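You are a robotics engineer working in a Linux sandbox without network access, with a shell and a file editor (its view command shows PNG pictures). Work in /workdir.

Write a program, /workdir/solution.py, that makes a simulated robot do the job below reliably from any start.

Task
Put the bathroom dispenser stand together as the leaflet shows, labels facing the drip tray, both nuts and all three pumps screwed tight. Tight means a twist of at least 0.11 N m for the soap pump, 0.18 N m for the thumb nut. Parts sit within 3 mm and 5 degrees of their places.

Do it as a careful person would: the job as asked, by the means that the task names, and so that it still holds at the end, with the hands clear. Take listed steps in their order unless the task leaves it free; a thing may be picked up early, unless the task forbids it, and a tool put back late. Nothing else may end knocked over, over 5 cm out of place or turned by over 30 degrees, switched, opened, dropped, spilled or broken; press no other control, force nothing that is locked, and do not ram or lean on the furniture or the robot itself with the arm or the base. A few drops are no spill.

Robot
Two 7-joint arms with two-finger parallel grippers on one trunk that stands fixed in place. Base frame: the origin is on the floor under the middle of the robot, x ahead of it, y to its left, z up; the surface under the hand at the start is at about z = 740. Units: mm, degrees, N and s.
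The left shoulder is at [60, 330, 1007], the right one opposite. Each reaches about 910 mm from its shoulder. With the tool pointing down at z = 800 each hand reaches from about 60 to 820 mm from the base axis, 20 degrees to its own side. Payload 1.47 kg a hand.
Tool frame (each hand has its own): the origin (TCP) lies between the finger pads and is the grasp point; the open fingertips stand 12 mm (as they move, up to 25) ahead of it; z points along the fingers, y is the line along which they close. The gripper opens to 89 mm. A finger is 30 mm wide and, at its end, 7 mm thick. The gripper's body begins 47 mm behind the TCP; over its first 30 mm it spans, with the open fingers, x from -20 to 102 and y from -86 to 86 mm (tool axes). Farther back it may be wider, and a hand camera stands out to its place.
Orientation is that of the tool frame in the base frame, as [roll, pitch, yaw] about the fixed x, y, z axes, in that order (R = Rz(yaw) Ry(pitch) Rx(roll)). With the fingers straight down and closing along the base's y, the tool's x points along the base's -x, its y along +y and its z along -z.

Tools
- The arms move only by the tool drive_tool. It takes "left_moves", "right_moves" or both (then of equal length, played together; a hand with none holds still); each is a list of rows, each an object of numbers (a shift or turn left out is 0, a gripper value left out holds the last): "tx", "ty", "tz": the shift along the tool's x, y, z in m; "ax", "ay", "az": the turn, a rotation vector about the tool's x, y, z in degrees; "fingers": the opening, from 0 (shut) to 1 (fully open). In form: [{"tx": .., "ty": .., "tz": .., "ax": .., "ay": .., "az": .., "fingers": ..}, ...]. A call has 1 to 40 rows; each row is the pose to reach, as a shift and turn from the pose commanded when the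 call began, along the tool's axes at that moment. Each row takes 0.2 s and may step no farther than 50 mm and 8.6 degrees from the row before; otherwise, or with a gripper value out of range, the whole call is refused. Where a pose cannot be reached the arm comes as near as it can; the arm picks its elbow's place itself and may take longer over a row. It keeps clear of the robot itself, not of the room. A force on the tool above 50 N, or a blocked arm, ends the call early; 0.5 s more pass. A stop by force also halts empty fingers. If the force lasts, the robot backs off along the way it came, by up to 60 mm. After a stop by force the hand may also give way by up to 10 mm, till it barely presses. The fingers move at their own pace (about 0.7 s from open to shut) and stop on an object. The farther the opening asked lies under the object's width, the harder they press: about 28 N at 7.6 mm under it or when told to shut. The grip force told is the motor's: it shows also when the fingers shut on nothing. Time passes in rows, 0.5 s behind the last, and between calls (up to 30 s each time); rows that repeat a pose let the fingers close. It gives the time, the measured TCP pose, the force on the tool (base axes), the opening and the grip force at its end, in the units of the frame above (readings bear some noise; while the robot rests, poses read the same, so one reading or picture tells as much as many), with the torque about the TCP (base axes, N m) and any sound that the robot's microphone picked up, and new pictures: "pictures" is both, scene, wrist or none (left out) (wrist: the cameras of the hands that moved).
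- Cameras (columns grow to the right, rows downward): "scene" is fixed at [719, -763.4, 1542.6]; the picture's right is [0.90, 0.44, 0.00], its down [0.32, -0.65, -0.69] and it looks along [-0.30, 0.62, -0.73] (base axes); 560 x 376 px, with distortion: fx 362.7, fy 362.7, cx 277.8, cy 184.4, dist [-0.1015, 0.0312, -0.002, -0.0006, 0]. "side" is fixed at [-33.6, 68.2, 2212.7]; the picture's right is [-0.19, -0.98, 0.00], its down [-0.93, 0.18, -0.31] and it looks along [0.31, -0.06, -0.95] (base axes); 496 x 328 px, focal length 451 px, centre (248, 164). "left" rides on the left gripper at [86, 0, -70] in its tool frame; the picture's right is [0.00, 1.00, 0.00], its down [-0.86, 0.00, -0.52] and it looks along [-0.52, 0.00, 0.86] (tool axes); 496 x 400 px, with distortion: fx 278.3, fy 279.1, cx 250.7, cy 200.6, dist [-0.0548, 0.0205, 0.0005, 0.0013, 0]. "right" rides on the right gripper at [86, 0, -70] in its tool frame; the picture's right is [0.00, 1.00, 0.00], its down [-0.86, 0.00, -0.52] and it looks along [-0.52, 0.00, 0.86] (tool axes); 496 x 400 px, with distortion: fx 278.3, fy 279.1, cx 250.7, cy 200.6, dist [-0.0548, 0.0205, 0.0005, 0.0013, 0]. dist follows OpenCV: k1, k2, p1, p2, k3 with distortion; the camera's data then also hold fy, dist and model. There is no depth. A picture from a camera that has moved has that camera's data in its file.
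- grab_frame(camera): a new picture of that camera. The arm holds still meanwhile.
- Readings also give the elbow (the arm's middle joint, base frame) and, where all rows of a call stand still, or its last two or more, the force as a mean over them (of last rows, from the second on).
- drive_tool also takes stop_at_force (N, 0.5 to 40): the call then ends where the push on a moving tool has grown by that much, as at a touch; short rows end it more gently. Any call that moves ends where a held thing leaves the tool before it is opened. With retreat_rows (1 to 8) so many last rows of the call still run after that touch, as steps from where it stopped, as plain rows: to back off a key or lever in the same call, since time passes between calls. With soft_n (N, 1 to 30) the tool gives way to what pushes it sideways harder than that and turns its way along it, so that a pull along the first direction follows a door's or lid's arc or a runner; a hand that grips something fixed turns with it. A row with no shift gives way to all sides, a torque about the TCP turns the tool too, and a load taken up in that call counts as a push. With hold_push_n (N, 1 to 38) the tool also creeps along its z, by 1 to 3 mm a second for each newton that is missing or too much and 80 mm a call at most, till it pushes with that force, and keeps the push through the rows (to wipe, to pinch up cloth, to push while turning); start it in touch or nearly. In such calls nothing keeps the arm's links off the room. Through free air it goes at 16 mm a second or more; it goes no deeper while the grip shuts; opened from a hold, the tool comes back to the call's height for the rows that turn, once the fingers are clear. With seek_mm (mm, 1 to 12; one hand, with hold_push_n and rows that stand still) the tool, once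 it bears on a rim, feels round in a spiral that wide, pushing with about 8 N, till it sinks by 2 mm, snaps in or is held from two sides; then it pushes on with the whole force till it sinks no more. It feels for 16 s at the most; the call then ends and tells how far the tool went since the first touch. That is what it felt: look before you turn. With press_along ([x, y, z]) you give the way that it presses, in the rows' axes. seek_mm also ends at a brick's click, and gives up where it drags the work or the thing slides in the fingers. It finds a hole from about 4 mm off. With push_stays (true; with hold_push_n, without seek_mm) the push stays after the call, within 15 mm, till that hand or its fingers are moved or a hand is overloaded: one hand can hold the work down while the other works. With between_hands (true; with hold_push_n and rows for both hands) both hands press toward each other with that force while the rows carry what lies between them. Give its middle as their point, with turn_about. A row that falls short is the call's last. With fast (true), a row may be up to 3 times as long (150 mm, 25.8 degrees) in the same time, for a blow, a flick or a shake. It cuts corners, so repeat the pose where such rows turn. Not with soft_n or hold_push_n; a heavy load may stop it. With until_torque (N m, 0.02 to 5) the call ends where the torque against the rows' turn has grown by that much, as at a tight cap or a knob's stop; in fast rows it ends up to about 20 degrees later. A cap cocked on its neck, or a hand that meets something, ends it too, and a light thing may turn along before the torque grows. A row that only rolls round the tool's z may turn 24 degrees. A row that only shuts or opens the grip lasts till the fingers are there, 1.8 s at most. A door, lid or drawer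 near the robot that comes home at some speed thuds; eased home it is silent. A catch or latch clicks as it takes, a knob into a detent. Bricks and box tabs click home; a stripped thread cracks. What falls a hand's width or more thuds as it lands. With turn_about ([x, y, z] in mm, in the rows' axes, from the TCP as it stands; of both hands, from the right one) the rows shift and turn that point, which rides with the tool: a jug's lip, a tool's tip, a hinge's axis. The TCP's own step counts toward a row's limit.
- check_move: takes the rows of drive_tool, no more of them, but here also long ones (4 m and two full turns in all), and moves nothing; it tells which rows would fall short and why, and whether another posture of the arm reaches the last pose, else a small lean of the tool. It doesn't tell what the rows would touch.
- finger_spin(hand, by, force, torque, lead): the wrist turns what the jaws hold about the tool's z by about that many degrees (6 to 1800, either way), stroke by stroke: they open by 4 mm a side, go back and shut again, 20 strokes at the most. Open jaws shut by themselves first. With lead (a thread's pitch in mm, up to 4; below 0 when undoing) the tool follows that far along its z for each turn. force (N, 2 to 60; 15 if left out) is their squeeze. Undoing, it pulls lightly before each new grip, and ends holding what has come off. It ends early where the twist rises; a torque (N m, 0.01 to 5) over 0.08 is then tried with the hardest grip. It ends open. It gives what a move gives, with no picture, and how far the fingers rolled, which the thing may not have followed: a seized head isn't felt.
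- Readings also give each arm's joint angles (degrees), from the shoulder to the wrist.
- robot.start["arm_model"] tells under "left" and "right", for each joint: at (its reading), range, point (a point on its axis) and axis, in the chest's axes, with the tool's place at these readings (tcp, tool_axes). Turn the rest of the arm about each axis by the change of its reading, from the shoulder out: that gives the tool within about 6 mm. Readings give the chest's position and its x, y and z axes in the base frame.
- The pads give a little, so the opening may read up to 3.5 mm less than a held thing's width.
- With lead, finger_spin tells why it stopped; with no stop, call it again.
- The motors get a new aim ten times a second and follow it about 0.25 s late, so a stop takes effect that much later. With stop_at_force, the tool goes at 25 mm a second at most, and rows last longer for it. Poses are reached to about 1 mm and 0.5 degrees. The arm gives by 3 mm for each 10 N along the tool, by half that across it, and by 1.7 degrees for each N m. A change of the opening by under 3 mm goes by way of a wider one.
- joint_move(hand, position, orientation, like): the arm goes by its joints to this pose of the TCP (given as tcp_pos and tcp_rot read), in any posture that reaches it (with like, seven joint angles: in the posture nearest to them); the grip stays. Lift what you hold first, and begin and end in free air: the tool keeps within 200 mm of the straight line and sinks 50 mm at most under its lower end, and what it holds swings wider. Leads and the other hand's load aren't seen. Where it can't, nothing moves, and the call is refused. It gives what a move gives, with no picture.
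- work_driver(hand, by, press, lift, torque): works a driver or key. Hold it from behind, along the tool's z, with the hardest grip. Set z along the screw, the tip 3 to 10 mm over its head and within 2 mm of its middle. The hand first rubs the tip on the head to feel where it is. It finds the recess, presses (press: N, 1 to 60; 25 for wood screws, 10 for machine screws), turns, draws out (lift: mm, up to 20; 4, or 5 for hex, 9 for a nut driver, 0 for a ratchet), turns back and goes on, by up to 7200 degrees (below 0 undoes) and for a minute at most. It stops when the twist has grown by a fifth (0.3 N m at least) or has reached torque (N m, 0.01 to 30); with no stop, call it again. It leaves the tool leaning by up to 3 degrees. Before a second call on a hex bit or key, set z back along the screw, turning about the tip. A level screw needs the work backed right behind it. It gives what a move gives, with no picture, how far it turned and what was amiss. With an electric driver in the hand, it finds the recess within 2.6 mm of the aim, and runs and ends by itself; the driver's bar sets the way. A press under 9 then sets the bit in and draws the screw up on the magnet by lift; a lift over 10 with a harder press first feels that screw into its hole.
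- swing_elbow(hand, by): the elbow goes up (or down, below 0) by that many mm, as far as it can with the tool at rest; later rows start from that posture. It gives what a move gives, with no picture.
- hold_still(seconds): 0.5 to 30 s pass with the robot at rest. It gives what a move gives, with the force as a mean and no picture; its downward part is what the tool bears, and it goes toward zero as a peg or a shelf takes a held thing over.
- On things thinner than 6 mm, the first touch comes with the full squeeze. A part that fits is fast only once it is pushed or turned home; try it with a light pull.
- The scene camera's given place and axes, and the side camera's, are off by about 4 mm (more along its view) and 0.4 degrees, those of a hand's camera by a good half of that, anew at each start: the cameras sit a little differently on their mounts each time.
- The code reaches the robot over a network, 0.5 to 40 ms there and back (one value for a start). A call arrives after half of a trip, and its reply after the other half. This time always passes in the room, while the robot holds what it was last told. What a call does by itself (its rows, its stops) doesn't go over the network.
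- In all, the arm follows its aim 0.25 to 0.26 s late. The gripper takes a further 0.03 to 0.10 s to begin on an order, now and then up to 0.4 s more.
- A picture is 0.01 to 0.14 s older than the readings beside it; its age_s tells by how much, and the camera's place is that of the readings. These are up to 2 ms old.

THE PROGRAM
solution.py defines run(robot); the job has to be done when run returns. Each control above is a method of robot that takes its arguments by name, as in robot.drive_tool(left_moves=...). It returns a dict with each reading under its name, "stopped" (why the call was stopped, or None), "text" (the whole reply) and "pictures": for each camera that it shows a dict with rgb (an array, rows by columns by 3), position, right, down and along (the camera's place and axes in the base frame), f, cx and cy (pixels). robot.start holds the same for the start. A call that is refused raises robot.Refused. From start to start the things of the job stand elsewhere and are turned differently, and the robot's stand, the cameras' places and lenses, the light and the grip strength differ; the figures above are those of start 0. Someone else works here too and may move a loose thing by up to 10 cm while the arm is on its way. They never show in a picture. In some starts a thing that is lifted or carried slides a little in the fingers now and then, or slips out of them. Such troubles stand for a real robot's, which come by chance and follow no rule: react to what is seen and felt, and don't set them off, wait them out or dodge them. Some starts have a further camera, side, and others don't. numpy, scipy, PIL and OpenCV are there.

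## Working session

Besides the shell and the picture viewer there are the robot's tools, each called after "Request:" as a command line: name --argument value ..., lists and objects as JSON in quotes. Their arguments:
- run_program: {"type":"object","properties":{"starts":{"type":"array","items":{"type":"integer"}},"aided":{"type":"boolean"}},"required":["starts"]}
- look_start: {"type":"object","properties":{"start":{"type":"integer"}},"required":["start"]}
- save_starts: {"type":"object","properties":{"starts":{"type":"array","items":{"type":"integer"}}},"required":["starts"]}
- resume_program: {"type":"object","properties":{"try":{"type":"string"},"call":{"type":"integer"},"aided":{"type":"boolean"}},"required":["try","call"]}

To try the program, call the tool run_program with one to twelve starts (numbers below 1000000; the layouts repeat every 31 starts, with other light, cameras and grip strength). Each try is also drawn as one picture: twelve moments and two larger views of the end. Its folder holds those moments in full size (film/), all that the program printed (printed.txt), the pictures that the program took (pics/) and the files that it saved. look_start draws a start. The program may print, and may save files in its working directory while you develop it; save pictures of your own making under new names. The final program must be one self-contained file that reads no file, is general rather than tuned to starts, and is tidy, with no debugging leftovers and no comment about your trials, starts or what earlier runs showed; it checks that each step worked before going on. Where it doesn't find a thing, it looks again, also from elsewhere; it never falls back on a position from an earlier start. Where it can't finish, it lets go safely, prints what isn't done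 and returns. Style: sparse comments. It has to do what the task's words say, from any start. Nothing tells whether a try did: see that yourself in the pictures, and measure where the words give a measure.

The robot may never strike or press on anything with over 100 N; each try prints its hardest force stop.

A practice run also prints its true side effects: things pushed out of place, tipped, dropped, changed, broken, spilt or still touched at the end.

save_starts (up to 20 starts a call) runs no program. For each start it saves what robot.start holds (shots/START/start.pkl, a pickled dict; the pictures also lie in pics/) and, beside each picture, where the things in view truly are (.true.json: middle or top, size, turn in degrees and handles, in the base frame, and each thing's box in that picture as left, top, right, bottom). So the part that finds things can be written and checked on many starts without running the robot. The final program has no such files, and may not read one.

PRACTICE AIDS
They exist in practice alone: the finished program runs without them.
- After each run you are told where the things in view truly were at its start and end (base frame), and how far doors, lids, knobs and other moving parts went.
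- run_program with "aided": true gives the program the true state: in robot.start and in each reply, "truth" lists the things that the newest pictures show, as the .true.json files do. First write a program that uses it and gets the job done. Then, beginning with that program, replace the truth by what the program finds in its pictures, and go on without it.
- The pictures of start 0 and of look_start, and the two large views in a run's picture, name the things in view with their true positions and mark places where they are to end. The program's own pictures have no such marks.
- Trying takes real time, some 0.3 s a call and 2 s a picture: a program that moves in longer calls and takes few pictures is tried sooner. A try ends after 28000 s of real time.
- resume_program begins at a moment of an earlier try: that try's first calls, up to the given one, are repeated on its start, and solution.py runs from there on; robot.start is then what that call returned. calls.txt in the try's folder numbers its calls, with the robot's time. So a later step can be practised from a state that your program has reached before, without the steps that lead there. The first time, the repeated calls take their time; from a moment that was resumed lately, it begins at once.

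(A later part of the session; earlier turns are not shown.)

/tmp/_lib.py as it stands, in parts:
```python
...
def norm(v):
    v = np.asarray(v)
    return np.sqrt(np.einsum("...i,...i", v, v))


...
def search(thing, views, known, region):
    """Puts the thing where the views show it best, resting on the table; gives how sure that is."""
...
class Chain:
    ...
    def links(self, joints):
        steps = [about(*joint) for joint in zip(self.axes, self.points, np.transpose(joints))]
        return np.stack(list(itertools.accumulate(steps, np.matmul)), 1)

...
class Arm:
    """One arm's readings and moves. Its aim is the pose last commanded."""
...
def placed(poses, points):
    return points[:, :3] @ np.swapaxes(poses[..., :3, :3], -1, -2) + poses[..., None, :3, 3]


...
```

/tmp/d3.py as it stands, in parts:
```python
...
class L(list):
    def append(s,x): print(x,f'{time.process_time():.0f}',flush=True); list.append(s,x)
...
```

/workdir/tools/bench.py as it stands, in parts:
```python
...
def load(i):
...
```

```bash
cd /workdir; cat src/p2_parts.py; cat tools/lg.sh; cat src/x_debug.py
```

```text
# ---------------------------------------------------------------- the things
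# Each stands on its own z = 0. On the stand, x runs from the first bottle to the last
# and -y points to the tray. A bottle's label and a pump's spout also look along -y.
# A hold is: a point between the pads, the way they close, the width, how far past it the tips may go, and a cost.

PLATE, ROW, TRAY_ROW, POST_TOP, STUD_TOP, BOTTLE_TOP, BAR_TOP = 12.0, 22.0, -31.0, 108.0, 126.0, 117.0, 6.0
SOCKETS, POSTS = (-70.0, 0.0, 70.0), (-126.0, 126.0)


class Stand(Thing):
    name, colour, period, mistaken_for, loose = "stand", "steel", 360, [turn(z=180)], False
    solids = ([Box(142, 55, (0, PLATE), fillet=4.5), Socket(95, (TRAY_ROW - 21, TRAY_ROW + 21), (PLATE, 15), edges=False)]
              + [Socket((x - 26.5, x + 26.5), (ROW - 26.5, ROW + 26.5), (PLATE, 33), edges=False) for x in SOCKETS]
              + [Cylinder(6.9, (PLATE, POST_TOP), x, ROW) for x in POSTS]
              + [Cylinder(3.1, (POST_TOP, STUD_TOP), x, ROW) for x in POSTS])
    marks = ([Patch((0, TRAY_ROW, 14), (93.2, 0, 0), (0, 19.4, 0))]
             + [Patch((x, ROW, 33.2), (24.7, 0, 0), (0, 24.7, 0)) for x in SOCKETS])
    probes = [("steel", lattice((-95, -45, -25, 25, 45, 95), (5, 22, 39), (30,))),
              ("steel", lattice(SOCKETS, (ROW - 25, ROW + 25), (30,))),
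              ("steel", np.r_[lattice((-120, -60, 0, 60, 120), (-53,), (10,)), lattice((-141, 141), (-30, 30), (10,))]),
              ("plain", np.r_[lattice((-120, 120), (-25,), (10,)), lattice((-155, 155), (-30,), (0,)),
                              lattice((-100, -30, 30, 100), (-70, 72), (0,))])]


class Bottle(Thing):
    period, mistaken_for, rests = 90, [turn(z=30), turn(z=-30)], [np.eye(4), shift(0, 50, 21.6) @ turn(x=90)]
    solids = [Box(21.6, 21.6, (0, 94.7), fillet=3), Cylinder(10.7, (94.7, BOTTLE_TOP))]
    marks = [Ring(7.6, BOTTLE_TOP, tone=-1)]
    pitches, highest, yaw_step = range(0, 121, 12), 42, 15
    rolled = [turn_about((0, 0, 51), y=flip) @ turn(z=roll) for flip in (0, 180) for roll in (0, 30, -30)][1:]
    holds = [((0, 0, z), way, 43.5, (14, 6), cost) for z, cost in ((76, 0), (55, 1)) for way in np.eye(3)[:2]]

    def __init__(self, name="bottle", colour="cream", pose=None):
        super().__init__(pose)
        self.name, self.colour, self.label_found = name, colour, False
        self.probes = [(colour, 16 * circle(8) + 90 * UP), (colour, np.r_[14 * circle(4) + 12 * UP, 14 * circle(4) + 50 * UP])]
        if colour == "cream":
            self.probes += [("white", 15 * circle(8) + 92 * UP), ("not cream", 42 * circle(8) + 92 * UP)]

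    @property
    def set_downs(self):
        return self.rests[:1] if self.pose[2, 2] > 0.9 else self.rests


class Bar(Thing):
    name, colour, rests = "lock bar", "brass", [shift(z=14), np.eye(4)]
    solids = [Box(140, 19, (0, BAR_TOP), fillet=0.1)]
    marks = [Ring(12.2, BAR_TOP, x) for x in SOCKETS] + [Ring(4.3, BAR_TOP, x) for x in POSTS]
    probes = [("brass", lattice((-135, -105, -35, 35, 105, 135), (-14, 14), (5,))),
              ("plain", lattice((-152, 152), (-12, 12), (0,)))]
    mistaken_for, pitches, highest = [shift(x) for x in (-12, 12)], range(0, 33, 4), 132
    rolled = mistaken_for + [turn_about((0, 0, 3), x=roll) for roll in (-45, -20, 20, 45, 90)]
    holds = [((x, 0, 3), (0, 1, 0), 38, (4, 2), abs(x) / 30) for x in (0, -35, 35)]


class Tray(Thing):
    name, colour = "drip tray", "dark"
    solids = [Box(89.6, 16.2, (0, 15.5), tone=-1, fillet=1.2, hollow=2)]
    marks = [Patch((0, 0, 16), (87.6, 0, 0), (0, 14.6, 0), -1)] + [
        Line((x + 1.1 * s, -10, 13), (x + 1.1 * s, 10, 13), (s, 0, 0), 1) for x in range(-75, 76, 10) for s in (-1, 1)]
    probes = [("dark", lattice(np.linspace(-84, 84, 8), (-12, 12), (10,)))]
    mistaken_for, pitches, highest = [shift(x) for x in (-20, -10, 10, 20)], range(0, 43, 6), 84
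    rolled = mistaken_for[1:3] + [turn_about((0, 0, 8), x=roll) for roll in (-90, -50, -25, 25, 50, 90, 180)]
    holds = [((x, 0, 13), (0, 1, 0), 34, (5, 3), abs(x) / 40) for x in (0, -25, 25, -50, 50)]


class Nut(Thing):
    name, colour, period, sure, yaw_step = "thumb nut", "dark", 1, 0.45, 30
    solids, marks = [Cylinder(13, (4.7, 17.4)), Cylinder(7.8, (0, 4.7), tone=-1)], [Ring(3.6, 0, tone=-1)]
    probes = [("dark", 9 * circle(8) + 15 * UP), ("light", 22 * circle(8) + 10 * UP)]
    holds = [((0, 0, 10.5), way, 26.3, (6, 3, -1), 0) for way in circle(24)[:12]]
    pitches, highest, spine = (0, 45, 90), 132, np.outer((0, 17), UP)
    rolled = [turn_about((0, 0, 10), x=tilt * x, y=tilt * y)
              for tilt, count in ((45, 6), (90, 8), (135, 6), (180, 1)) for x, y, _ in circle(count)]

    @property
    def set_downs(self):
        """Upside down, it is righted by way of its side."""
        return [shift(z=13) @ turn(x=90)] if self.pose[2, 2] < -0.6 else self.rests


class Pump(Thing):
    name, colour, period, sure = "soap pump", "dark", 360, 0.4
    rests = ([shift(z=z) @ turn(x=tilt) @ shift(z=-70) for z, tilt in ((15.5, 102), (16, 90), (18, 76), (28, 102))]
             + [turn(x=15), shift(z=100) @ turn(x=180)])
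    solids = [Cylinder(15.7, (62.2, 78), tone=-1), Cylinder(11.4, (87, 100.2), tone=-1),
              Cylinder(4, (78, 87), edges=False), Cylinder(2.2, (0.6, 62.2), tone=1),
              Box(3.1, (-34, -9), (93.2, 99.4), tone=-1, fillet=2.9)]
    probes = [("dark", np.r_[11 * circle(4) + 70 * UP, 6 * circle(4) + 93 * UP]),
              ("tube", lattice((0,), (0,), (6, 14, 22, 30, 38, 46)))]
    set_downs = [rests[0] @ turn(z=78), rests[0] @ turn(z=-78)]
    pitches, highest, spine, yaw_step = range(0, 181, 12), 132, np.outer((62, 100), UP), 7.5
    holds = [((0, 0, z), way, *more) for way in circle(24)[:12] for z, *more in (
        (70, 31.6, (8, 4, 1), 0), (75, 31.6, (8, 4), 0.5), (93.5, 22.8, (5, 1), 3), (45, 4.4, (6,), 5), (15, 4.4, (6,), 6))]


class Holder(Thing):
    name, colour, loose = "pump holder", "wood", False
    solids = [Box(115, 35, (0, 12)), Box(115, 22, (62, 78)), Box((-115, -103), 22, (12, 62)), Box((103, 115), 22, (12, 62))]
    marks = [Ring(3, 78, x, tone=-1) for x in (-75, 0, 75)]
    probes = [("wood", lattice(np.linspace(-110, 110, 5), (-17, 17), (75,))),
              ("wood", lattice((-105, 0, 105), (-28, 28), (10,)))]
    holds = [((x, 0, 70), turn(x=tilt)[:3, 1], 46, (7,), abs(x) / 30 + abs(tilt) / 4)
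             for x in (0, -35, 35) for tilt in (0, -6, 6, -12, 12)]


class Rest(Thing):
    name, colour, loose = "bar rest", "wood", False
    solids = [Box(84, 8, (0, 6), edges=False)] + [Box((x - 6, x + 6), 30, (0, 14), edges=False) for x in (-90, 90)]


class Leaflet(Thing):
    name, colour, loose, period = "leaflet", "white", False, 360
    rests = [shift(z=5) @ turn(x=60)]
    solids = [Box(210, (-4, 297), (-150, 0), edges=False)]
    marks = [Patch((0, 148.5, 0), (210, 0, 0), (0, 148.5, 0), 1)]
    probes = [("white", lattice(np.linspace(-195, 195, 8), (12, 35), (0,))),
              ("white", lattice((-200, 200), (80, 140, 200, 280), (0,))),
              ("steel", lattice((-150, -50, 50, 150), (50, 65, 165, 180), (0,))),
              ("plain", lattice(np.linspace(-195, 195, 8), (-14,), (12,)))]


def finger_reach(opening):
    """How far the fingertips stand ahead of the TCP."""
    return np.sqrt(55 ** 2 - (opening / 2 - 9) ** 2) - 30


def finger_hulls(opening):
    tip, y = finger_reach(opening), opening / 2
    hulls = [lattice((-16, 15), (y - 0.5, y + 6.5), (tip - 45, tip - 0.5)),
             lattice((-9, 9), (y, y + 13), (tip - 45, tip - 12)),
             np.vstack([lattice((-17, 17), (y, y + 19), (tip - 38, tip - 52)),
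                        lattice((-17, 17), (8, 54 + 0.38 * opening), (-45,))])]
    return [hull * [1, side, 1] for hull in hulls for side in (-1, 1)]


class ShutFingers(Thing):
    solids = [Box(1, 1, 1, edges=False)]
    marks = [line for s in (-1, 1) for line in (
        Line((15, 2 * s, 22.8), (15, 5.4 * s, 22.8), UP, -1), Line((15, 6.1 * s, 22), (15, 6.1 * s, 12), (0, s, 0), -1),
        Line((8.6, 8 * s, 11.8), (8.6, 12 * s, 11.8), UP, -1),
        Line((8.6, 12.8 * s, 11), (8.6, 12.8 * s, -3), (0, s, 0), -1))]
#!/bin/bash
# lg.sh run from to [grep -v pattern]
awk -v a=$2 -v b=$3 '$1>=a && $1<=b' /workdir/runs/$1*/log.txt | grep -v "known\|${4:-zzzz}" | sed -e 's/  */ /g; s/\[ /[/g; s/ \]/]/g; s/stopped in row \([0-9]*\) ([a-z]* hand): /STOP\1 /; s/; the commanded pose is now the measured one//; s/{.stop_at_force.: /{f/; s/drive/d/; s/ tilt0.0//; s/press_along[^]]*]//; s/-0\.\([] ]\)/0\1/g; s/\([0-9]\)\.\([] ]\)/\1\2/g; s/hold_push_n/hp/; s/until_torque/ut/; s/the force on the tool//' | cut -c1-${W:-210}


# ================================================================ development logging
import pickle, time, traceback, sys
np.set_printoptions(suppress=True,linewidth=200,precision=1)
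_LOG=open('log.txt','w'); _D={'n':0,'job':None,'depth':0,'t':0,'truth':[], 'sum':[]}
def _log(*a): print(f"{_D['n']:4d} {_D['t']:6.1f}"+' '*(1+_D['depth']),*a,file=_LOG,flush=True)
_call=Arm.call
def _c(self,name,**k):
    _D['n']+=1
    try: o=_call(self,name,**k)
    except Trouble as e: _D['n']-=1; _log('REFUSED',e); raise
    _D['t']=o.get('time_s',_D['t'])
    if 'truth' in o and name=='grab_frame': _D['truth']=o['truth']
    if name!='grab_frame':
        rows=k.get(self.side+'_moves',[]); opt={a:b for a,b in k.items() if not a.endswith('_moves') and a not in('position','orientation','like','hand')}
        extra=[l for l in o['text'].split('\n') if l and not l.startswith(('time_s','left_','right_','chest','left joints','right joints','truth'))]
        last=np.array([rows[-1][a]*m for a,m in zip(('tx','ty','tz','ax','ay','az'),[1e3]*3+[1]*3)]) if rows else ''
        _log(f"> {self.side[0]} {name[:5]}{len(rows)} {last} {opt or ''} @{self.pose[:3,3]} q{self.joints.round().astype(int)} F{self.reading('ft_force')} T{self.state[self.side+'_torque']} w{self.opening}",*extra)
    return o
Arm.call=_c
_look=Arm.look
def _l(self,*a):
    v=_look(self,*a); j=_D['job']; v.n=_D['n']; _log('look',self.side,v.eye)
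    pickle.dump(dict(n=_D['n'],side=self.side,tool=self.pose,opening=self.opening,table_from=a[0],mount=self.mount.copy(),truth=_D['truth'],
        poses=[(t.name,t.pose,t.fitted) for t in j.things],held=j.held and j.things.index(j.held),lost=[i for i,t in enumerate(j.things) if t.pose is None],stack=[f.name for f in traceback.extract_stack() if f.name not in ('g','_l','_i')][-6:]),open('looks.pkl','ab'))
    return v
Arm.look=_l
def _desc(t):
    if t.pose is None: return t.name+' None'
    s=f"{t.name} {t.middle} yaw{yaw_of(t.pose):.1f} tilt{angle_between(t.pose[:3,2],UP):.1f}"
    c=[u for u in _D['truth'] if t.name in u['name']]
    if c:
        u=min(c,key=lambda u:norm(u['centre']-t.middle)); s+=f" | true {u['centre']} {u['yaw']} {u['tilt']} err{t.middle-u['centre']}"
    return s
def _show(x):
    if isinstance(x,Thing): return _desc(x)
    if isinstance(x,Pick): return f"pick({x.arm.side} w{x.grasp.width} at{x.grasp.pose[:3,3]} z{x.grasp.pose[:3,2]} lift{x.lift})"
    if isinstance(x,Grasp): return f"grasp({x.pose[:3,3]} z{np.round(x.pose[:3,2],2).tolist()})"
    if isinstance(x,Place): return f"place({x.target.poses[x.index][:3,3]} base={x.target.base and x.target.base.name})"
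    if isinstance(x,(bool,np.bool_,int,str)): return str(x)
    if isinstance(x,(float,np.floating)): return f'{x:.2f}'
    return ''
def _wrap(cls,name,enter=True):
    f=getattr(cls,name)
    def g(self,*a,**k):
        if enter: _log(name,*filter(None,map(_show,a)))
        _D['depth']+=1; t0=time.process_time()
        try: r=f(self,*a,**k)
        except Trouble as e: _D['depth']-=1; _log('!!',name,e); raise
        _D['depth']-=1; t0=time.process_time()-t0
        _log('=',name,_show(r),*[_show(x) for x in (a[:1] if name!='in_hand' else [self.held]) if isinstance(x,Thing)],(self.held.local-inverse(a[0].pose))[:3,3] if name=='in_hand' else '',f'cpu{t0:.0f}' if t0>2 else ''); return r
    setattr(cls,name,g)
for _n in 'take put screw lower tighten hunt bring install fasten draw_stand_near read_label make_sure get_bearings measure_stand set_aside aim_spout inspect nudge shove_holder review recover'.split(): _wrap(Job,_n)
for _n in 'in_hand confirm spot plan_step check_stand'.split(): _wrap(Job,_n,False)
def _wf(name):
    f=globals()[name]
    def g(t,*a,**k):
        r=f(t,*a,**k); _D[name]=r
        if sys._getframe(1).f_code.co_name in('confirm','in_seat','make_sure','review','put','measure_stand'): _log('   ',name,_show(r),_desc(t) if name in('fit','best_fit','settle_upright') else '')
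        return r
    globals()[name]=g
for _n in 'best_fit fit support settle_upright evidence in_seat'.split(): _wf(_n)
def _timed(name):
    f=getattr(Job,name)
    def g(self,*a):
        n,t=_D['n'],_D['t']
        try: return f(self,*a)
        finally:
            if _D['n']>n: _D['sum'].append(f"{name[0]}{n}:{_D['t']-t:.0f}")
            if name=='get_bearings':
                for x in self.things: _log('known',_desc(x))
                _log('mounts',[np.round(r.mount,2).tolist() for r in self.arms],self.area.tolist())
    setattr(Job,name,g)
for _n in 'get_bearings draw_stand_near install fasten recover'.split(): _timed(_n)
_init=Job.__init__
def _ii(self,r): _init(self,r); _D['job']=self
Job.__init__=_ii
_run=run
def run(robot):
    t0=time.process_time()
    try: _run(robot)
    except Exception: traceback.print_exc(limit=-4); _log(traceback.format_exc())
    print(' '.join(_D['sum']),f"t{_D['t']:.0f} cpu{time.process_time()-t0:.0f}")
```

```bash
cd /workdir; W=260 tools/lg.sh 031_start141 385 425 "support\|evidence\| fit \|best_fit"; python3 - <<'E'
import pickle
s=pickle.load(open('shots/17/start.pkl','rb'))
print(s['arm_model']['right'])
print([k for k in s])
E
grep -l "meet the other arm" runs/*/log.txt; grep -h "would meet" runs/*/log.txt | sed -e 's/.*@/@/' | cut -c1-330
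```

```text
 385 691.6 look right [429.2 79.9 1075.9]
 385 691.6 = in_hand True soap pump [448.3 52.1 937.8] yaw-23.6 tilt31.4 | true [445.0, 53.0, 938.0] -22.0 39 err[3.3 -0.9 -0.2] [1.5 0 -9.4] 
 385 691.6 = check_stand 
 386 694.3 > r d4 [3.3 0 -8.7 0 31 0] @[445 66.8 971.8] q[66 45 10 88 -82 117 135] F[0 -1.1 -0.5] T[0.02, -0.03, 0.01] w31.8
 386 694.3 lower 3 True
 387 695.9 > r d2 [-27.8 0 -3.2 0 0 0] {f6} @[444.4 67.5 944] q[66 49 10 87 -82 116 138] F[-1.1 0.1 -0.7] T[-0.01, 0.04, 0.01] w31.8
 388 696.7 > r d1 [1.4 0.8 0.5 0.4 0.3 -0.1] {f6} @[444 66 945.9] q[66 48 10 88 -82 116 138] F[0.4 1.7 -0.8] T[-0.01, -0.02, 0.0] w31.8
 389 697.9 > r d3 [-64 -0.9 -7.9 -0.4 -0.3 0.1] {f6} @[444.2 66.7 941.7] q[66 49 10 88 -82 116 138] F[-0.6 0.4 1.5] T[0.0, 0.02, -0.01] w31.8 STOP1  changed by as much as was asked; the commanded pose now lies on the row's line, as far along as the tool got
 390 710.1 > r d2 [0 0 0 0 0 0] {'hp': 9, 'seek_mm': 4, '} @[440.3 62.3 926] q[66 50 9 88 -81 116 140] F[-0.1 -1.1 1.7] T[-0.06, 0.08, -0.03] w31.8 the right tool went since the first touch: [-4.1, -4.6, -15.4] STOP2 it sank and bears again, or is held from tw
 390 710.1 = lower False 
 391 711.8 > r d2 [47.5 -5.8 5.7 0.4 -0.3 -0.1] @[444.4 67.4 974.4] q[67 45 9 89 -82 116 135] F[-0.1 0 -0.5] T[-0.02, -0.01, 0.01] w31.8
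 392 711.8 look right [382.4 120.4 1053.8]
 392 711.8 = in_hand True soap pump [449.5 51.5 952.4] yaw-25.7 tilt8.6 | true [448.0, 51.0, 952.0] -26.0 12 err[1.5 0.5 0.4] [3.5 0 -20] 
 392 711.8 = check_stand 
 393 714.4 > r d2 [-2.3 0.1 0.2 0 8.4 0.1] @[445.3 66.6 973] q[69 49 6 88 -86 120 136] F[0.6 -0.1 0.4] T[0.01, 0.01, 0.02] w31.8
 393 714.4 lower 3 True
 394 716.1 > r d2 [-27.1 0 -7.2 0 0 0] {f6} @[444.8 66.5 943.7] q[69 53 6 86 -85 120 138] F[0.4 0.1 0.4] T[0.01, 0.01, 0.03] w31.8
 395 719.2 > r d3 [-60.9 0.1 -16.2 0 0 0] {f6} @[444.6 66.2 881.3] q[69 61 5 81 -84 119 143] F[-0.1 -0.1 0] T[-0.05, -0.02, 0.0] w31.8
 396 719.9 > r d1 [-2.9 0 -0.8 0 0 0] {f6} @[444.8 66.2 877.9] q[69 62 5 81 -83 119 143] F[-0.4 0.3 -0.3] T[-0.02, -0.02, -0.02] w31.8
 397 721.2 > r d4 [-13.8 0 -3.7 0 0 0] {f6} @[445.1 66.5 873.1] q[69 63 5 80 -83 119 143] F[-0.2 -0.1 0.9] T[0.06, 0.02, 0.05] w31.8 STOP4  changed by as much as was asked; the commanded pose now lies on the row's line, as far along as the tool got
 397 721.2 = lower True 
 398 722.2 > r d1 [0 0 0 0 0 0] @[444.3 67.3 873] q[69 63 5 80 -83 119 143] F[-0.7 1.2 -0.3] T[0.11, 0.02, 0.07] w39.7
 399 723.3 > r d3 [15.1 -0.1 -58.1 0 0 0] @[399.8 104.4 873] q[75 67 6 72 -82 123 139] F[0.5 -0.1 -0.3] T[0.03, 0.03, -0.01] w39.2
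 399 723.3 = put soap pump [451.7 48.2 851] yaw-26.0 | true [448.0, 51.0, 952.0] -26.0 12 err[3.7 -2.8 -101] cpu4
 399 723.3 = bring soap pump [451.7 48.2 851] yaw-26.0 | true [448.0, 51.0, 952.0] -26.0 12 err[3.7 -2.8 -101] cpu6
 399 723.3 aim_spout soap pump [451.7 48.2 851] yaw-26.0 | true [448.0, 51.0, 952.0] -26.0 12 err[3.7 -2.8 -101]
 400 726.5 > r d17 [88.1 15.5 18.2 10.7 -70.3 -4.4] @[397.4 105.2 929.5] q[38 88 70 83 -162 161 108] F[0 0.7 -0.2] T[0.0, -0.02, -0.01] w0.0 right hand out of reach, approached as far as the arm can: row 3 (row 3: the arm would meet the other arm; short by 19.
 401 727.2 > r d1 [0 0 0 0 0 0] @[397.5 105.2 929.2] q[38 88 70 83 -162 161 108] F[-0.1 0 -0.4] T[0.02, -0.01, -0.02] w0.0
 402 728.0 > r swing0 {'by': 300} @[397.5 105.2 929.1] q[38 88 70 83 -162 161 108] F[0.8 0.2 0.1] T[0.01, 0.0, 0.0] w0.0 right hand out of reach, approached as far as the arm can: row 1
 403 728.9 > r d15 [33.4 13.9 5.3 10.7 -70.4 -4.1] @[397.5 105.2 929.2] q[38 88 70 83 -162 161 108] F[-0.2 -0.5 0.4] T[-0.01, 0.02, -0.02] w0.0 right hand out of reach, approached as far as the arm can: row 1 (row 1: the arm would meet the other arm; short by 
 404 729.6 > r d1 [0 0 0 0 0 0] @[397.5 105.2 929.2] q[38 88 70 83 -162 161 108] F[0 -0.3 0] T[-0.05, 0.01, -0.01] w0.0
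 405 730.5 > r swing0 {'by': 300} @[397.5 105.2 929.2] q[38 88 70 83 -162 161 108] F[-0.2 0.8 -0.5] T[0.0, 0.0, -0.01] w0.0 right hand out of reach, approached as far as the arm can: row 1
 406 731.3 > r d15 [33.4 13.9 5.3 10.6 -70.4 -4.1] @[397.5 105.2 929.2] q[38 88 70 83 -162 161 108] F[0.2 -0.5 0] T[0.03, 0.0, 0.02] w0.0 right hand out of reach, approached as far as the arm can: row 1 (row 1: the arm would meet the other arm; short by 21.0 m
 407 732.0 > r d1 [0 0 0 0 0 0] @[397.5 105.2 929.2] q[38 88 70 83 -162 161 108] F[0 0 0.5] T[0.0, 0.0, -0.02] w0.0
 407 732.0 !! aim_spout the right arm was stopped on its way
 407 732.0 !! fasten the right arm was stopped on its way
 407 732.0 recover
 407 732.0 review
 407 732.0 measure_stand
 408 733.1 > r swing0 {'by': 300} @[397.5 105.2 929.2] q[38 88 70 83 -162 161 108] F[0.9 0 -0.3] T[-0.03, -0.02, 0.01] w0.0 right hand out of reach, approached as far as the arm can: row 1
 409 733.8 > r d12 [-26.7 37 -35.7 -19.4 -64.9 6.2] @[397.5 105.2 929.2] q[38 88 70 83 -162 161 108] F[-0.9 0.5 -0.7] T[0.01, 0.01, 0.01] w0.0 right hand out of reach, approached as far as the arm can: row 1 (row 1: the arm would meet the other arm; short by 8
 410 734.6 > r d1 [0 0 0 0 0 0] @[397.5 105.2 929.2] q[38 88 70 83 -162 161 108] F[0.1 0.2 0.3] T[0.04, 0.0, -0.01] w0.0
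 411 735.4 > r swing0 {'by': 300} @[397.5 105.2 929.2] q[38 88 70 83 -162 161 108] F[-0.6 -0.6 0.7] T[0.0, 0.01, 0.0] w0.0 right hand out of reach, approached as far as the arm can: row 1
 412 736.2 > r d12 [-26.7 36.9 -35.7 -19.5 -64.9 6.3] @[397.5 105.2 929.2] q[38 88 70 83 -162 161 108] F[0.4 0 0.5] T[0.0, 0.0, 0.0] w0.0 right hand out of reach, approached as far as the arm can: row 1 (row 1: the arm would meet the other arm; short by 7.0 mm
 413 736.9 > r d1 [0 0 0 0 0 0] @[397.5 105.2 929.2] q[38 88 70 83 -162 161 108] F[-0.3 -0.3 -0.2] T[0.03, 0.0, 0.01] w0.0
 414 737.8 > r swing0 {'by': 300} @[397.5 105.2 929.2] q[38 88 70 83 -162 161 108] F[0.2 -0.2 -0.7] T[0.0, 0.02, 0.0] w0.0 right hand out of reach, approached as far as the arm can: row 1
 415 738.5 > r d12 [-26.7 36.9 -35.7 -19.5 -64.9 6.3] @[397.5 105.2 929.2] q[38 88 70 83 -162 161 108] F[-0.4 0 -0.6] T[0.07, 0.01, 0.01] w0.0 right hand out of reach, approached as far as the arm can: row 1 (row 1: the arm would meet the other arm; short by 8
 416 739.3 > r d1 [0 0 0 0 0 0] @[397.5 105.2 929.2] q[38 88 70 83 -162 161 108] F[0 0 0.7] T[0.01, 0.04, 0.01] w0.0
 416 739.3 !! measure_stand the right arm was stopped on its way
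 416 739.3 !! review the right arm was stopped on its way
 416 739.3 !! recover the right arm was stopped on its way
 416 739.3 recover
 416 739.3 review
 416 739.3 measure_stand
 417 740.3 > r swing0 {'by': 300} @[397.5 105.2 929.2] q[38 88 70 83 -162 161 108] F[-0.3 0.3 0.4] T[0.03, -0.01, -0.03] w0.0 right hand out of reach, approached as far as the arm can: row 1
 418 741.1 > r d12 [-26.7 36.9 -35.7 -19.5 -64.9 6.3] @[397.5 105.2 929.2] q[38 88 70 83 -162 161 108] F[-0.9 0.3 -0.2] T[0.01, 0.02, 0.0] w0.0 right hand out of reach, approached as far as the arm can: row 1 (row 1: the arm would meet the other arm; short by 
 419 741.8 > r d1 [0 0 0 0 0 0] @[397.5 105.2 929.2] q[38 88 70 83 -162 161 108] F[-0.6 -0.4 0] T[0.01, 0.02, 0.04] w0.0
 420 742.7 > r swing0 {'by': 300} @[397.5 105.2 929.2] q[38 88 70 83 -162 161 108] F[0.9 -0.1 -0.1] T[-0.02, -0.02, 0.01] w0.0 right hand out of reach, approached as far as the arm can: row 1
 421 743.4 > r d12 [-26.7 37 -35.7 -19.4 -64.9 6.2] @[397.5 105.2 929.2] q[38 88 70 83 -162 161 108] F[-0.5 -0.3 -0.1] T[0.0, 0.0, 0.0] w0.0 right hand out of reach, approached as far as the arm can: row 1 (row 1: the arm would meet the other arm; short by 8.0
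 422 744.2 > r d1 [0 0 0 0 0 0] @[397.5 105.2 929.2] q[38 88 70 83 -162 161 108] F[-0.4 -0.5 0.8] T[0.0, -0.01, 0.01] w0.0
 423 745.0 > r swing0 {'by': 300} @[397.5 105.2 929.2] q[38 88 70 83 -162 161 108] F[0 0.6 -0.4] T[0.0, -0.01, -0.02] w0.0 right hand out of reach, approached as far as the arm can: row 1
 424 745.8 > r d12 [-26.7 36.9 -35.7 -19.5 -64.9 6.3] @[397.5 105.2 929.2] q[38 88 70 83 -162 161 108] F[0.1 -0.5 -0.7] T[0.0, 0.02, -0.01] w0.0 right hand out of reach, approached as far as the arm can: row 1 (row 1: the arm would meet the other arm; short by
 425 746.5 > r d1 [0 0 0 0 0 0] @[397.5 105.2 929.2] q[38 88 70 83 -162 161 108] F[-0.3 -1.3 0] T[-0.04, 0.04, -0.01] w0.0
 425 746.5 !! measure_stand the right arm was stopped on its way
 425 746.5 !! review the right arm was stopped on its way
 425 746.5 !! recover the right arm was stopped on its way
 425 746.5 recover
 425 746.5 review
 425 746.5 measure_stand
{'at': [78.93, -34.29, -43.41, 115.0, -22.79, 91.23, -139.63], 'range': [[-175.0, 175.0], [-116.0, 118.0], [-175.0, 175.0], [-3.0, 181.0], [-175.0, 175.0], [-95.0, 178.0], [-175.0, 175.0]], 'point': [[60.0, -330.0, 0.0], [60.0, -330.0, 0.0], [28.3, -492.0, 242.1], [69.8, -468.0, 263.6], [348.8, -269.9, 342.4], [348.8, -269.9, 342.4], [406.7, -220.7, 245.4]], 'axis': [[0.0, 0.0, 1.0], [-0.9814, 0.192, 0.0], [-0.1082, -0.5528, 0.8262], [-0.6039, 0.6967, 0.3871], [0.7614, 0.6479, 0.0216], [-0.6481, 0.7616, -0.0002], [0.0002, -0.0001, -1.0]], 'slides': [False, False, False, False, False, False, False], 'tcp': [406.7, -220.7, 95.6], 'tool_axes': [[-1.0, -0.0005, -0.0002], [-0.0005, 1.0, -0.0001], [0.0002, -0.0001, -1.0]]}
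['stopped', 'text', 'time_s', 'left_tcp_pos', 'left_tcp_rot', 'left_ft_force', 'left_torque', 'left_grip_width', 'left_gripper_force', 'left_joint angles', 'left_elbow', 'right_tcp_pos', 'right_tcp_rot', 'right_ft_force', 'right_torque', 'right_grip_width', 'right_gripper_force', 'right_joint angles', 'right_elbow', 'chest position', 'chest axes', 'pictures', 'arm_model']
runs/030_start41/log.txt
runs/031_start141/log.txt
@[344.7  86.5 840.5] q[ 55  43  27  91 -56  98  54] F[-0.8 -0.3 -0.4] T[0.03, 0.0, -0.03] w12.8 right hand out of reach, approached as far as the arm can: row 3 (row 3: the arm would meet the other arm; short by 5.0 mm and 0.0 degrees)
@[397.4 105.2 929.5] q[  38   88   70   83 -162  161  108] F[ 0.   0.7 -0.2] T[0.0, -0.02, -0.01] w0.0 right hand out of reach, approached as far as the arm can: row 3 (row 3: the arm would meet the other arm; short by 19.0 mm and 0.0 degrees)
@[397.5 105.2 929.2] q[  38   88   70   83 -162  161  108] F[-0.2 -0.5  0.4] T[-0.01, 0.02, -0.02] w0.0 right hand out of reach, approached as far as the arm can: row 1 (row 1: the arm would meet the other arm; short by 22.0 mm and 0.0 degrees)
@[397.5 105.2 929.2] q[  38   88   70   83 -162  161  108] F[ 0.2 -0.5  0. ] T[0.03, 0.0, 0.02] w0.0 right hand out of reach, approached as far as the arm can: row 1 (row 1: the arm would meet the other arm; short by 21.0 mm and 0.0 degrees)
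@[397.5 105.2 929.2] q[  38   88   70   83 -162  161  108] F[-0.9  0.5 -0.7] T[0.01, 0.01, 0.01] w0.0 right hand out of reach, approached as far as the arm can: row 1 (row 1: the arm would meet the other arm; short by 8.0 mm and 4.0 degrees)
@[397.5 105.2 929.2] q[  38   88   70   83 -162  161  108] F[0.4 0.  0.5] T[0.0, 0.0, 0.0] w0.0 right hand out of reach, approached as far as the arm can: row 1 (row 1: the arm would meet the other arm; short by 7.0 mm and 4.0 degrees)
@[397.5 105.2 929.2] q[  38   88   70   83 -162  161  108] F[-0.4  0.  -0.6] T[0.07, 0.01, 0.01] w0.0 right hand out of reach, approached as far as the arm can: row 1 (row 1: the arm would meet the other arm; short by 8.0 mm and 4.0 degrees)
@[397.5 105.2 929.2] q[  38   88   70   83 -162  161  108] F[-0.9  0.3 -0.2] T[0.01, 0.02, 0.0] w0.0 right hand out of reach, approached as far as the arm can: row 1 (row 1: the arm would meet the other arm; short by 7.0 mm and 4.0 degrees)
@[397.5 105.2 929.2] q[  38   88   70   83 -162  161  108] F[-0.5 -0.3 -0.1] T[0.0, 0.0, 0.0] w0.0 right hand out of reach, approached as far as the arm can: row 1 (row 1: the arm would meet the other arm; short by 8.0 mm and 4.0 degrees)
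@[397.5 105.2 929.2] q[  38   88   70   83 -162  161  108] F[ 0.1 -0.5 -0.7] T[0.0, 0.02, -0.01] w0.0 right hand out of reach, approached as far as the arm can: row 1 (row 1: the arm would meet the other arm; short by 7.0 mm and 4.0 degrees)
@[397.5 105.2 929.2] q[  38   88   70   83 -162  161  108] F[-0.4  0.4 -0.1] T[0.03, -0.02, -0.02] w0.0 right hand out of reach, approached as far as the arm can: row 1 (row 1: the arm would meet the other arm; short by 8.0 mm and 4.0 degrees)
@[397.5 105.2 929.2] q[  38   88   70   83 -162  161  108] F[ 1.2 -0.1 -0.2] T[0.02, 0.0, 0.0] w0.0 right hand out of reach, approached as far as the arm can: row 1 (row 1: the arm would meet the other arm; short by 8.0 mm and 4.0 degrees)
@[397.5 105.2 929.2] q[  38   88   70   83 -162  161  108] F[0.7 0.5 0.9] T[-0.01, 0.01, -0.02] w0.0 right hand out of reach, approached as far as the arm can: row 1 (row 1: the arm would meet the other arm; short by 8.0 mm and 4.0 degrees)
```

```bash
cd /workdir; export OMP_NUM_THREADS=1 OPENBLAS_NUM_THREADS=1; W=260 tools/lg.sh 030_start41 764 776 "support\|evidence\| fit \|best_fit"; cat > tools/near.py <<'E'
import sys,glob,re,pickle
exec(''.join(open(f).read() for f in sorted(glob.glob('/workdir/src/p[0-9]*.py'))))
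np.set_printoptions(suppress=True,linewidth=200,precision=0)
s=pickle.load(open('/workdir/shots/17/start.pkl','rb'))
class R: pass
arms={a[0]:Arm(None,s,a) for a in ('right','left')}
rows=[]
for f in sorted(glob.glob('/workdir/runs/0[23]*/log.txt')):
    for l in open(f):
        m=re.search(r'^ *(\d+).*> ([lr]) .* q\[([^]]*)\]',l)
        if m: rows.append((f.split('/')[-2],int(m[1]),m[2],np.array(m[3].split(),float),'other arm' in l or 'itself' in l or 'trunk' in l))
out=[]
for k,a in arms.items():
    rr=[r for r in rows if r[2]==k]
    J=np.array([r[3] for r in rr]); L=a.chain.links(J)
    w=placed(L[:,5],a.chain.points[5:6])[:,0]; e=placed(L[:,3],a.chain.points[3:4])[:,0]; w7=placed(L[:,6],a.chain.points[6:7])[:,0]
    o=np.array([60,-330*a.outward])
    d=norm(w[:,:2]-o)
    for r,dd,ww,w2,ee in zip(rr,d,w,w7,e): out.append((dd,r[0],r[1],k,r[3],ww,w2,ee,r[4]))
out.sort(key=lambda r:r[0]); seen=set()
for r in out:
    if (r[1],r[3],r[2]//30) in seen: continue
    seen.add((r[1],r[3],r[2]//30)); print(int(r[0]),*r[1:])
    if len(seen)>25: break
print([r for r in out if r[-1] and '41' in r[1] and '141' not in r[1]])
E
python3 tools/near.py; grep -h -o "row [0-9]*: [a-z ]*" runs/0[23]*/log.txt | sed 's/row [0-9]*: //' | sort | uniq -c
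```

```text
 764 1440.6 > r d1 [0 0 0 0 0 0] @[501.5 -398.1 799] q[-10 14 -9 132 46 43 -35] F[-0.5 0.1 -0.4] T[0.01, -0.01, 0.02] w5.3
 765 1445.5 > r d5 [-38 -95.5 40 0 0 0] {f14} @[501.4 -287.8 806.8] q[-1 9 -2 138 50 34 -25] F[0.3 -0.2 -0.7] T[0.01, 0.04, 0.07] w5.3
 765 1445.5 = take soap pump [540 -285.7 789.8] yaw-99.2 tilt103.4 | true [534.0, -407.0, 770.0] 110.0 102 err[6 121.3 19.8] 
 765 1445.5 put soap pump [540 -285.7 789.8] yaw-99.2 tilt103.4 | true [534.0, -407.0, 770.0] 110.0 102 err[6 121.3 19.8] grasp([12.7 -12.7 10.2] z[-0.68, 0.68, 0.26]) place([371.2 31.9 770.1] base=None)
 766 1448.2 > r d2 [0 -11.5 -47.2 0 0 0] {f6} @[496.4 -298.7 854.2] q[-2 2 -4 139 43 41 -18] F[0.5 -1 -3.6] T[0.03, 0.12, -0.01] w5.3
 767 1454.2 > r d26 [-236.1 -240.1 158.5 -75.3 13.1 -67.1] @[374 51.7 822.4] q[50 40 26 98 -58 93 56] F[0.3 -0.3 0.9] T[-0.01, 0.02, 0.02] w5.3
 768 1454.2 look right [400.1 151.7 857.4]
 768 1454.2 = in_hand False soap pump [409.1 64.9 802.8] yaw76.0 tilt101.8 | true [413.0, 15.0, 797.0] -145.0 125 err[-3.9 49.9 5.8] [0 0 0] 
 768 1454.2 lower 4 False
 769 1457.3 > r d13 [3.3 -42.6 29.5 0 0 0] {f6} @[373.8 51.9 809.7] q[50 42 26 98 -58 92 57] F[0.9 1 0.9] T[-0.02, -0.07, 0.05] w5.3 STOP6  changed by as much as was asked; the commanded pose now lies on the row's line, as far along as the tool got
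 769 1457.3 = lower False 
 770 1458.2 > r d1 [0 0 0 0 0 0] @[373.9 51.9 809.7] q[50 42 26 98 -58 92 56] F[0.2 0.4 0.2] T[0.0, -0.03, 0.0] w12.8
 771 1459.3 > r d3 [0.4 0.2 -60 0 0 0] @[344.7 86.5 840.5] q[55 43 27 91 -56 98 54] F[-0.8 -0.3 -0.4] T[0.03, 0.0, -0.03] w12.8 right hand out of reach, approached as far as the arm can: row 3 (row 3: the arm would meet the other arm; short by 5.0 mm and 0.0 d
 772 1460.0 > r d1 [0 0 0 0 0 0] @[344.8 86.4 840.6] q[55 43 27 91 -56 98 54] F[-0.2 1 0.8] T[0.01, -0.06, 0.0] w12.8
 772 1460.0 = put soap pump [409.1 64.1 757.7] yaw75.6 tilt102.0 | true [413.0, 15.0, 797.0] -145.0 125 err[-3.9 49.1 -39.3] 
 773 1460.0 look right [370.8 186.7 875]
 773 1460.0 = confirm False soap pump [409.1 64.1 757.7] yaw75.6 tilt102.0 | true [378.0, -7.0, 758.0] 103.0 102 err[31.1 71.1 -0.3] 
 773 1460.0 hunt soap pump [409.1 64.1 757.7] yaw75.6 tilt102.0 | true [378.0, -7.0, 758.0] 103.0 102 err[31.1 71.1 -0.3]
 773 1460.0 inspect soap pump None 200
 774 1464.0 > r d15 [22 113.2 -18 47.1 -28.5 70] @[400.1 69 943.2] q[26 12 27 108 -11 61 89] F[-0.6 0.8 0.1] T[0.02, 0.02, -0.02] w0.0
 775 1464.0 look right [467.4 27.7 1018.6]
 776 1466.1 > r d7 [-79.2 -50.6 24.3 -9.9 29.3 28.7] @[358.1 151.4 913.1] q[58 40 18 72 -36 95 140] F[0.1 0.8 0.3] T[-0.04, 0.02, -0.02] w0.0
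148 031_start141 399 r [ 75.  67.   6.  72. -82. 123. 139.] [172. 233. 867.] [287. 201. 836.] [ 130.  -48. 1073.] False
149 031_start139 395 r [ 94.  72. -42.  52. -27.  82. 109.] [201. 282. 987.] [307. 303. 928.] [  75.  -37. 1060.] False
160 031_start141 420 r [  38.   88.   70.   83. -162.  161.  108.] [166. 210. 890.] [289. 198. 890.] [ 261. -110.  999.] False
174 031_start149 706 r [ 81.  45.  -7.  82. -57.  99. 133.] [ 194.  218. 1035.] [291. 207. 960.] [ 105.  -90. 1177.] False
188 031_start139 493 r [ 95.  52. -31.  82. -45.  75. 123.] [ 209.  215. 1007.] [307. 232. 934.] [  64.  -70. 1152.] False
195 031_start135 726 r [ 84.  54. -18.  73. -54.  81. 124.] [ 230.  233. 1007.] [328. 250. 934.] [ 104.  -67. 1139.] False
196 027_start65 58 r [ 70.  51.   7.  46. -30. 108. 133.] [ 240.  253. 1187.] [ 294.  269. 1078.] [ 143.  -83. 1151.] False
201 030_start41 771 r [ 55.  43.  27.  91. -56.  98.  54.] [ 203.  188. 1033.] [261. 182. 924.] [ 175. -124. 1189.] True
206 031_start128 572 r [ 86.  51. -25.  68. -36.  77. 110.] [ 244.  236. 1077.] [335. 265. 999.] [ 100.  -74. 1154.] False
208 031_start141 387 r [ 66.  49.  10.  87. -82. 116. 138.] [220. 196. 971.] [331. 167. 926.] [ 155.  -93. 1160.] False
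212 027_start62 788 l [ 68.  42.   6.  78. -42.  41.  68.] [ 237. -212. 1087.] [ 268. -312. 1021.] [ 143.  110. 1190.] False
220 031_start139 622 l [ 68.  66.   7.  44. -36. 102.  31.] [ 272. -271. 1035.] [ 329. -273.  926.] [ 162.   60. 1079.] False
223 024_start13 551 r [ 72.  34.   0.  89. -54.  79. 123.] [ 226.  181. 1099.] [ 304.  210. 1008.] [ 124. -133. 1221.] False
228 027_start65 718 l [ 76.  37.  -8.  80. -33.  56.  88.] [ 245. -196. 1125.] [ 302. -272. 1046.] [ 120.  120. 1210.] False
229 028_start112 535 r [ 81.  62. -20.  68. -59.  90. -53.] [267. 231. 955.] [376. 224. 898.] [ 122.  -54. 1101.] False
240 027_start62 860 r [ 93.  33. -27. 100. -38.  64. 120.] [ 218.  149. 1071.] [292. 183. 979.] [  73. -130. 1227.] False
241 031_start135 236 l [ 70.  60.  -3.  57. -46.  57.  17.] [ 287. -247. 1022.] [ 350. -320.  946.] [ 158.   68. 1108.] False
242 027_start62 780 r [ 95.  34. -30. 100. -36.  64. 118.] [ 220.  149. 1068.] [296. 180. 977.] [  69. -127. 1224.] False
246 031_start144 550 r [ 58.  36.  16.  99. -52. 106. 151.] [ 230.  152. 1035.] [297. 113. 939.] [ 161. -142. 1214.] False
248 031_start139 332 r [ 80.  58. -25.  59. -41.  79. -70.] [ 292.  240. 1055.] [392. 261. 987.] [ 129.  -64. 1122.] False
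251 028_start112 594 r [ 97.  42. -40.  90. -32.  64. 110.] [ 254.  170. 1080.] [ 344.  200. 1001.] [  66. -102. 1198.] False
251 031_start139 407 l [ 47.  24.  30.  94. -34.  93. 144.] [ 226. -140. 1183.] [ 266. -159. 1068.] [ 150.  195. 1256.] False
251 027_start62 719 r [ 62.  31.  10.  98. -55.  76. 128.] [ 236.  149. 1079.] [302. 178. 979.] [ 144. -153. 1232.] False
251 027_start68 1193 l [ 46.  38.  31.  96. -57.  82. -43.] [ 243. -156. 1059.] [ 291. -180.  948.] [ 190.  156. 1210.] False
252 031_start131 207 l [ 70.  49.  -5.  59. -39. 105. 126.] [ 292. -229. 1128.] [ 371. -215. 1035.] [ 152.   92. 1160.] False
254 027_start75 813 r [ 74.  84. -21.  38. -53. 111. 126.] [302. 253. 883.] [411. 210. 842.] [160. -50. 989.] False
[(np.float64(201.35578926263383), '030_start41', 771, 'r', array([ 55.,  43.,  27.,  91., -56.,  98.,  54.]), array([ 203.,  188., 1033.]), array([261., 182., 924.]), array([ 175., -124., 1189.]), True)]
      2 the arm is stretched
     13 the arm would meet the other arm
```

```bash
cd /workdir; cp -r src old/src_031; cat src/x_lab.py | head -40; cat tools/bd.sh tools/ed.py; cat view/ov.txt | head -30 | cut -c1-260
```

```text
import pickle
np.set_printoptions(suppress=True,linewidth=200,precision=1)
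DOWN=frame(np.diag([-1.,1,-1]))
class LabArm(Arm):
    n=0; quiet=False
    def call(self,name,**k):
        o=Arm.call(self,name,**k); self.last=o; return o
    def rep(self,what,goal=None):
        if self.quiet: return
        p=self.pose; o=self.last
        extra=[l for l in o['text'].split('\n') if not l.startswith(('time_s','left_','right_','chest','left joints','right joints'))]
        err='' if goal is None else f"err {p[:3,3]-goal[:3,3]} {rotation_between(goal,p)}"
        st=(o['stopped'] or '')[:70]; extra=[e for e in extra if e and e!=o['stopped']]
        print(f"{self.state['time_s']:.1f} {self.side[0]} {what} {p[:3,3]} {err} q{self.joints.round().astype(int)} F{self.reading('ft_force')} T{self.state[self.side+'_torque']} w{self.opening} g{self.reading('gripper_force')} {st}",*extra)
    def jm(self,goal):
        q=self.chain.solve(goal)[0]
        if np.isnan(q[0]): print('NO IK',goal[:3,3]); return False
        self.jump(goal,q); self.rep('jm',goal); return True
    def go(self,goal,**k):
        s=self.line(goal,**k); self.rep('go',goal); return s
    def by(self,x=0,y=0,z=0,**k): return self.go(shift(x,y,z)@self.aim,**k)
    def g(self,w): self.grip(w); self.rep('grip')
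    def snap(self,cam=None):
        cam=cam or self.side
        P=self.call('grab_frame',camera=cam)['pictures'][cam]
        pickle.dump((P,{k:v for k,v in self.state.items() if k!='pictures'}),open(f'snap_{LabArm.n:03d}_{cam}.pkl','wb')); print('snap',LabArm.n,cam); LabArm.n+=1
        return View(P,self.mount,self.pose,self.opening) if cam==self.side else None
    def view(self,target,dist,yaw,elev):
        T=turn(z=yaw)@turn(y=-(90-elev-31.1))@DOWN
        T[:3,3]=np.array(target)-T[:3,:3]@(dist*unit([-0.517,0,0.856])+[86,0,-70])
        if self.jm(T): return self.snap()
    def park(self): self.jm(shift(300,560*self.outward,1150)@turn(z=180+40*self.outward)@DOWN)
    def truth(self,name='',show=True):
        T=[t for t in self.state.get('truth',[]) if name in t['name']]
        if show:
            for t in T: print('   T',t['name'],t['centre'],t['yaw'],t['tilt'],t['foot_top_z'],{k:v for k,v in t.items() if k not in('name','centre','yaw','tilt','foot_top_z','size')})
        return T
def lab(robot):
    state=dict(robot.start)
#!/bin/bash
cd /workdir; cat src/p[0-9]*.py src/x_debug.py > solution.py; python3 -m py_compile solution.py
def sub(path, old, new, count=1):
    path='/workdir/'+path if not path.startswith('/') else path
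    s=open(path).read()
    assert old in s, (path, old[:70])
    open(path,'w').write(s.replace(old,new,count))
def between(path, a, b, new):
    path='/workdir/'+path
    s=open(path).read(); i=s.index(a); j=s.index(b,i) if b else len(s)
    open(path,'w').write(s[:i]+new+s[j:])
p1,p2,p3,p4,p5,p6,p7=['src/'+n+'.py' for n in 'p1_geometry p2_parts p3_fit p4_arm p5_room p6_cell p7_job'.split()]
0 ['scene', 'right', 'left', 'side'] [383.3, 80.9, 1105.1] [376.2, -268.9, 1071.0] [-0.1, 0.0, 1007.0]
    bar rest [442.0, 298.0, 747.0] [192.0, 60.0, 14.0] -71.0 0 [740.0, 754.0]
    body wash bottle [322.0, 4.0, 798.0] [44.0, 44.0, 117.0] 33.0 0 [740.0, 857.0]
    conditioner bottle [325.0, 187.0, 798.0] [44.0, 44.0, 117.0] 67.0 0 [740.0, 857.0]
    dispenser stand [570.0, -117.0, 803.0] [284.0, 112.0, 126.0] -164.0 0 [740.0, 866.0]
    drip tray [405.0, -347.0, 748.0] [180.0, 34.0, 16.0] -100.0 0 [740.0, 756.0]
    lock bar [442.0, 298.0, 757.0] [280.0, 38.0, 6.0] -71.0 0 [754.0, 760.0]
    pump holder [532.0, -360.0, 779.0] [230.0, 70.0, 78.0] -90.0 0 [740.0, 818.0]
    shampoo bottle [448.0, 69.0, 798.0] [44.0, 44.0, 117.0] 142.0 0 [740.0, 857.0]
    soap pump [386.0, -110.0, 758.0] [32.0, 52.0, 101.0] -139.0 102 [726.0, 791.0]
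    soap pump [451.0, -365.0, 752.0] [32.0, 52.0, 101.0] -16.0 90 [728.0, 777.0]
    soap pump [692.0, -329.0, 758.0] [32.0, 52.0, 101.0] -159.0 102 [726.0, 791.0]
    thumb nut [389.0, -489.0, 749.0] [27.0, 27.0, 18.0] -35.0 0 [740.0, 758.0]
    thumb nut [746.0, -365.0, 749.0] [27.0, 27.0, 18.0] 141.0 0 [740.0, 758.0]
1 ['scene', 'right', 'left', 'side'] [351.4, 172.4, 1105.0] [446.9, -200.0, 1068.2] [0.1, -0.0, 1007.0]
    body wash bottle [550.0, 490.0, 798.0] [44.0, 44.0, 117.0] 172.0 0 [740.0, 857.0]
    conditioner bottle [699.0, 199.0, 798.0] [44.0, 44.0, 117.0] -147.0 0 [740.0, 857.0]
    dispenser stand [722.0, 34.0, 803.0] [284.0, 112.0, 126.0] 163.0 0 [740.0, 866.0]
    drip tray [536.0, -177.0, 748.0] [180.0, 34.0, 16.0] -91.0 0 [740.0, 756.0]
    lock bar [758.0, 431.0, 757.0] [280.0, 38.0, 6.0] -112.0 0 [754.0, 760.0]
    pump holder [732.0, -210.0, 779.0] [230.0, 70.0, 78.0] -90.0 0 [740.0, 818.0]
    shampoo bottle [584.0, 392.0, 798.0] [44.0, 44.0, 117.0] -153.0 0 [740.0, 857.0]
    soap pump [501.0, -267.0, 752.0] [32.0, 52.0, 101.0] 26.0 90 [728.0, 777.0]
    soap pump [505.0, -120.0, 754.0] [32.0, 52.0, 101.0] -63.0 80 [715.0, 793.0]
    soap pump [653.0, -71.0, 758.0] [32.0, 52.0, 101.0] 36.0 100 [726.0, 789.0]
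    thumb nut [466.0, -163.0, 749.0] [27.0, 27.0, 18.0] -171.0 0 [740.0, 758.0]
    thumb nut [658.0, -197.0, 749.0] [27.0, 27.0, 18.0] 9.0 0 [740.0, 758.0]
2 ['scene', 'right', 'left', 'side'] [373.5, 118.0, 1104.6] [387.4, -253.4, 1059.1] [-0.0, -0.1, 1007.2]
    bar rest [519.0, 255.0, 747.0] [192.0, 60.0, 14.0] -70.0 0 [740.0, 754.0]
    body wash bottle [352.0, 274.0, 798.0] [44.0, 44.0, 117.0] -5.0 0 [740.0, 857.0]
```

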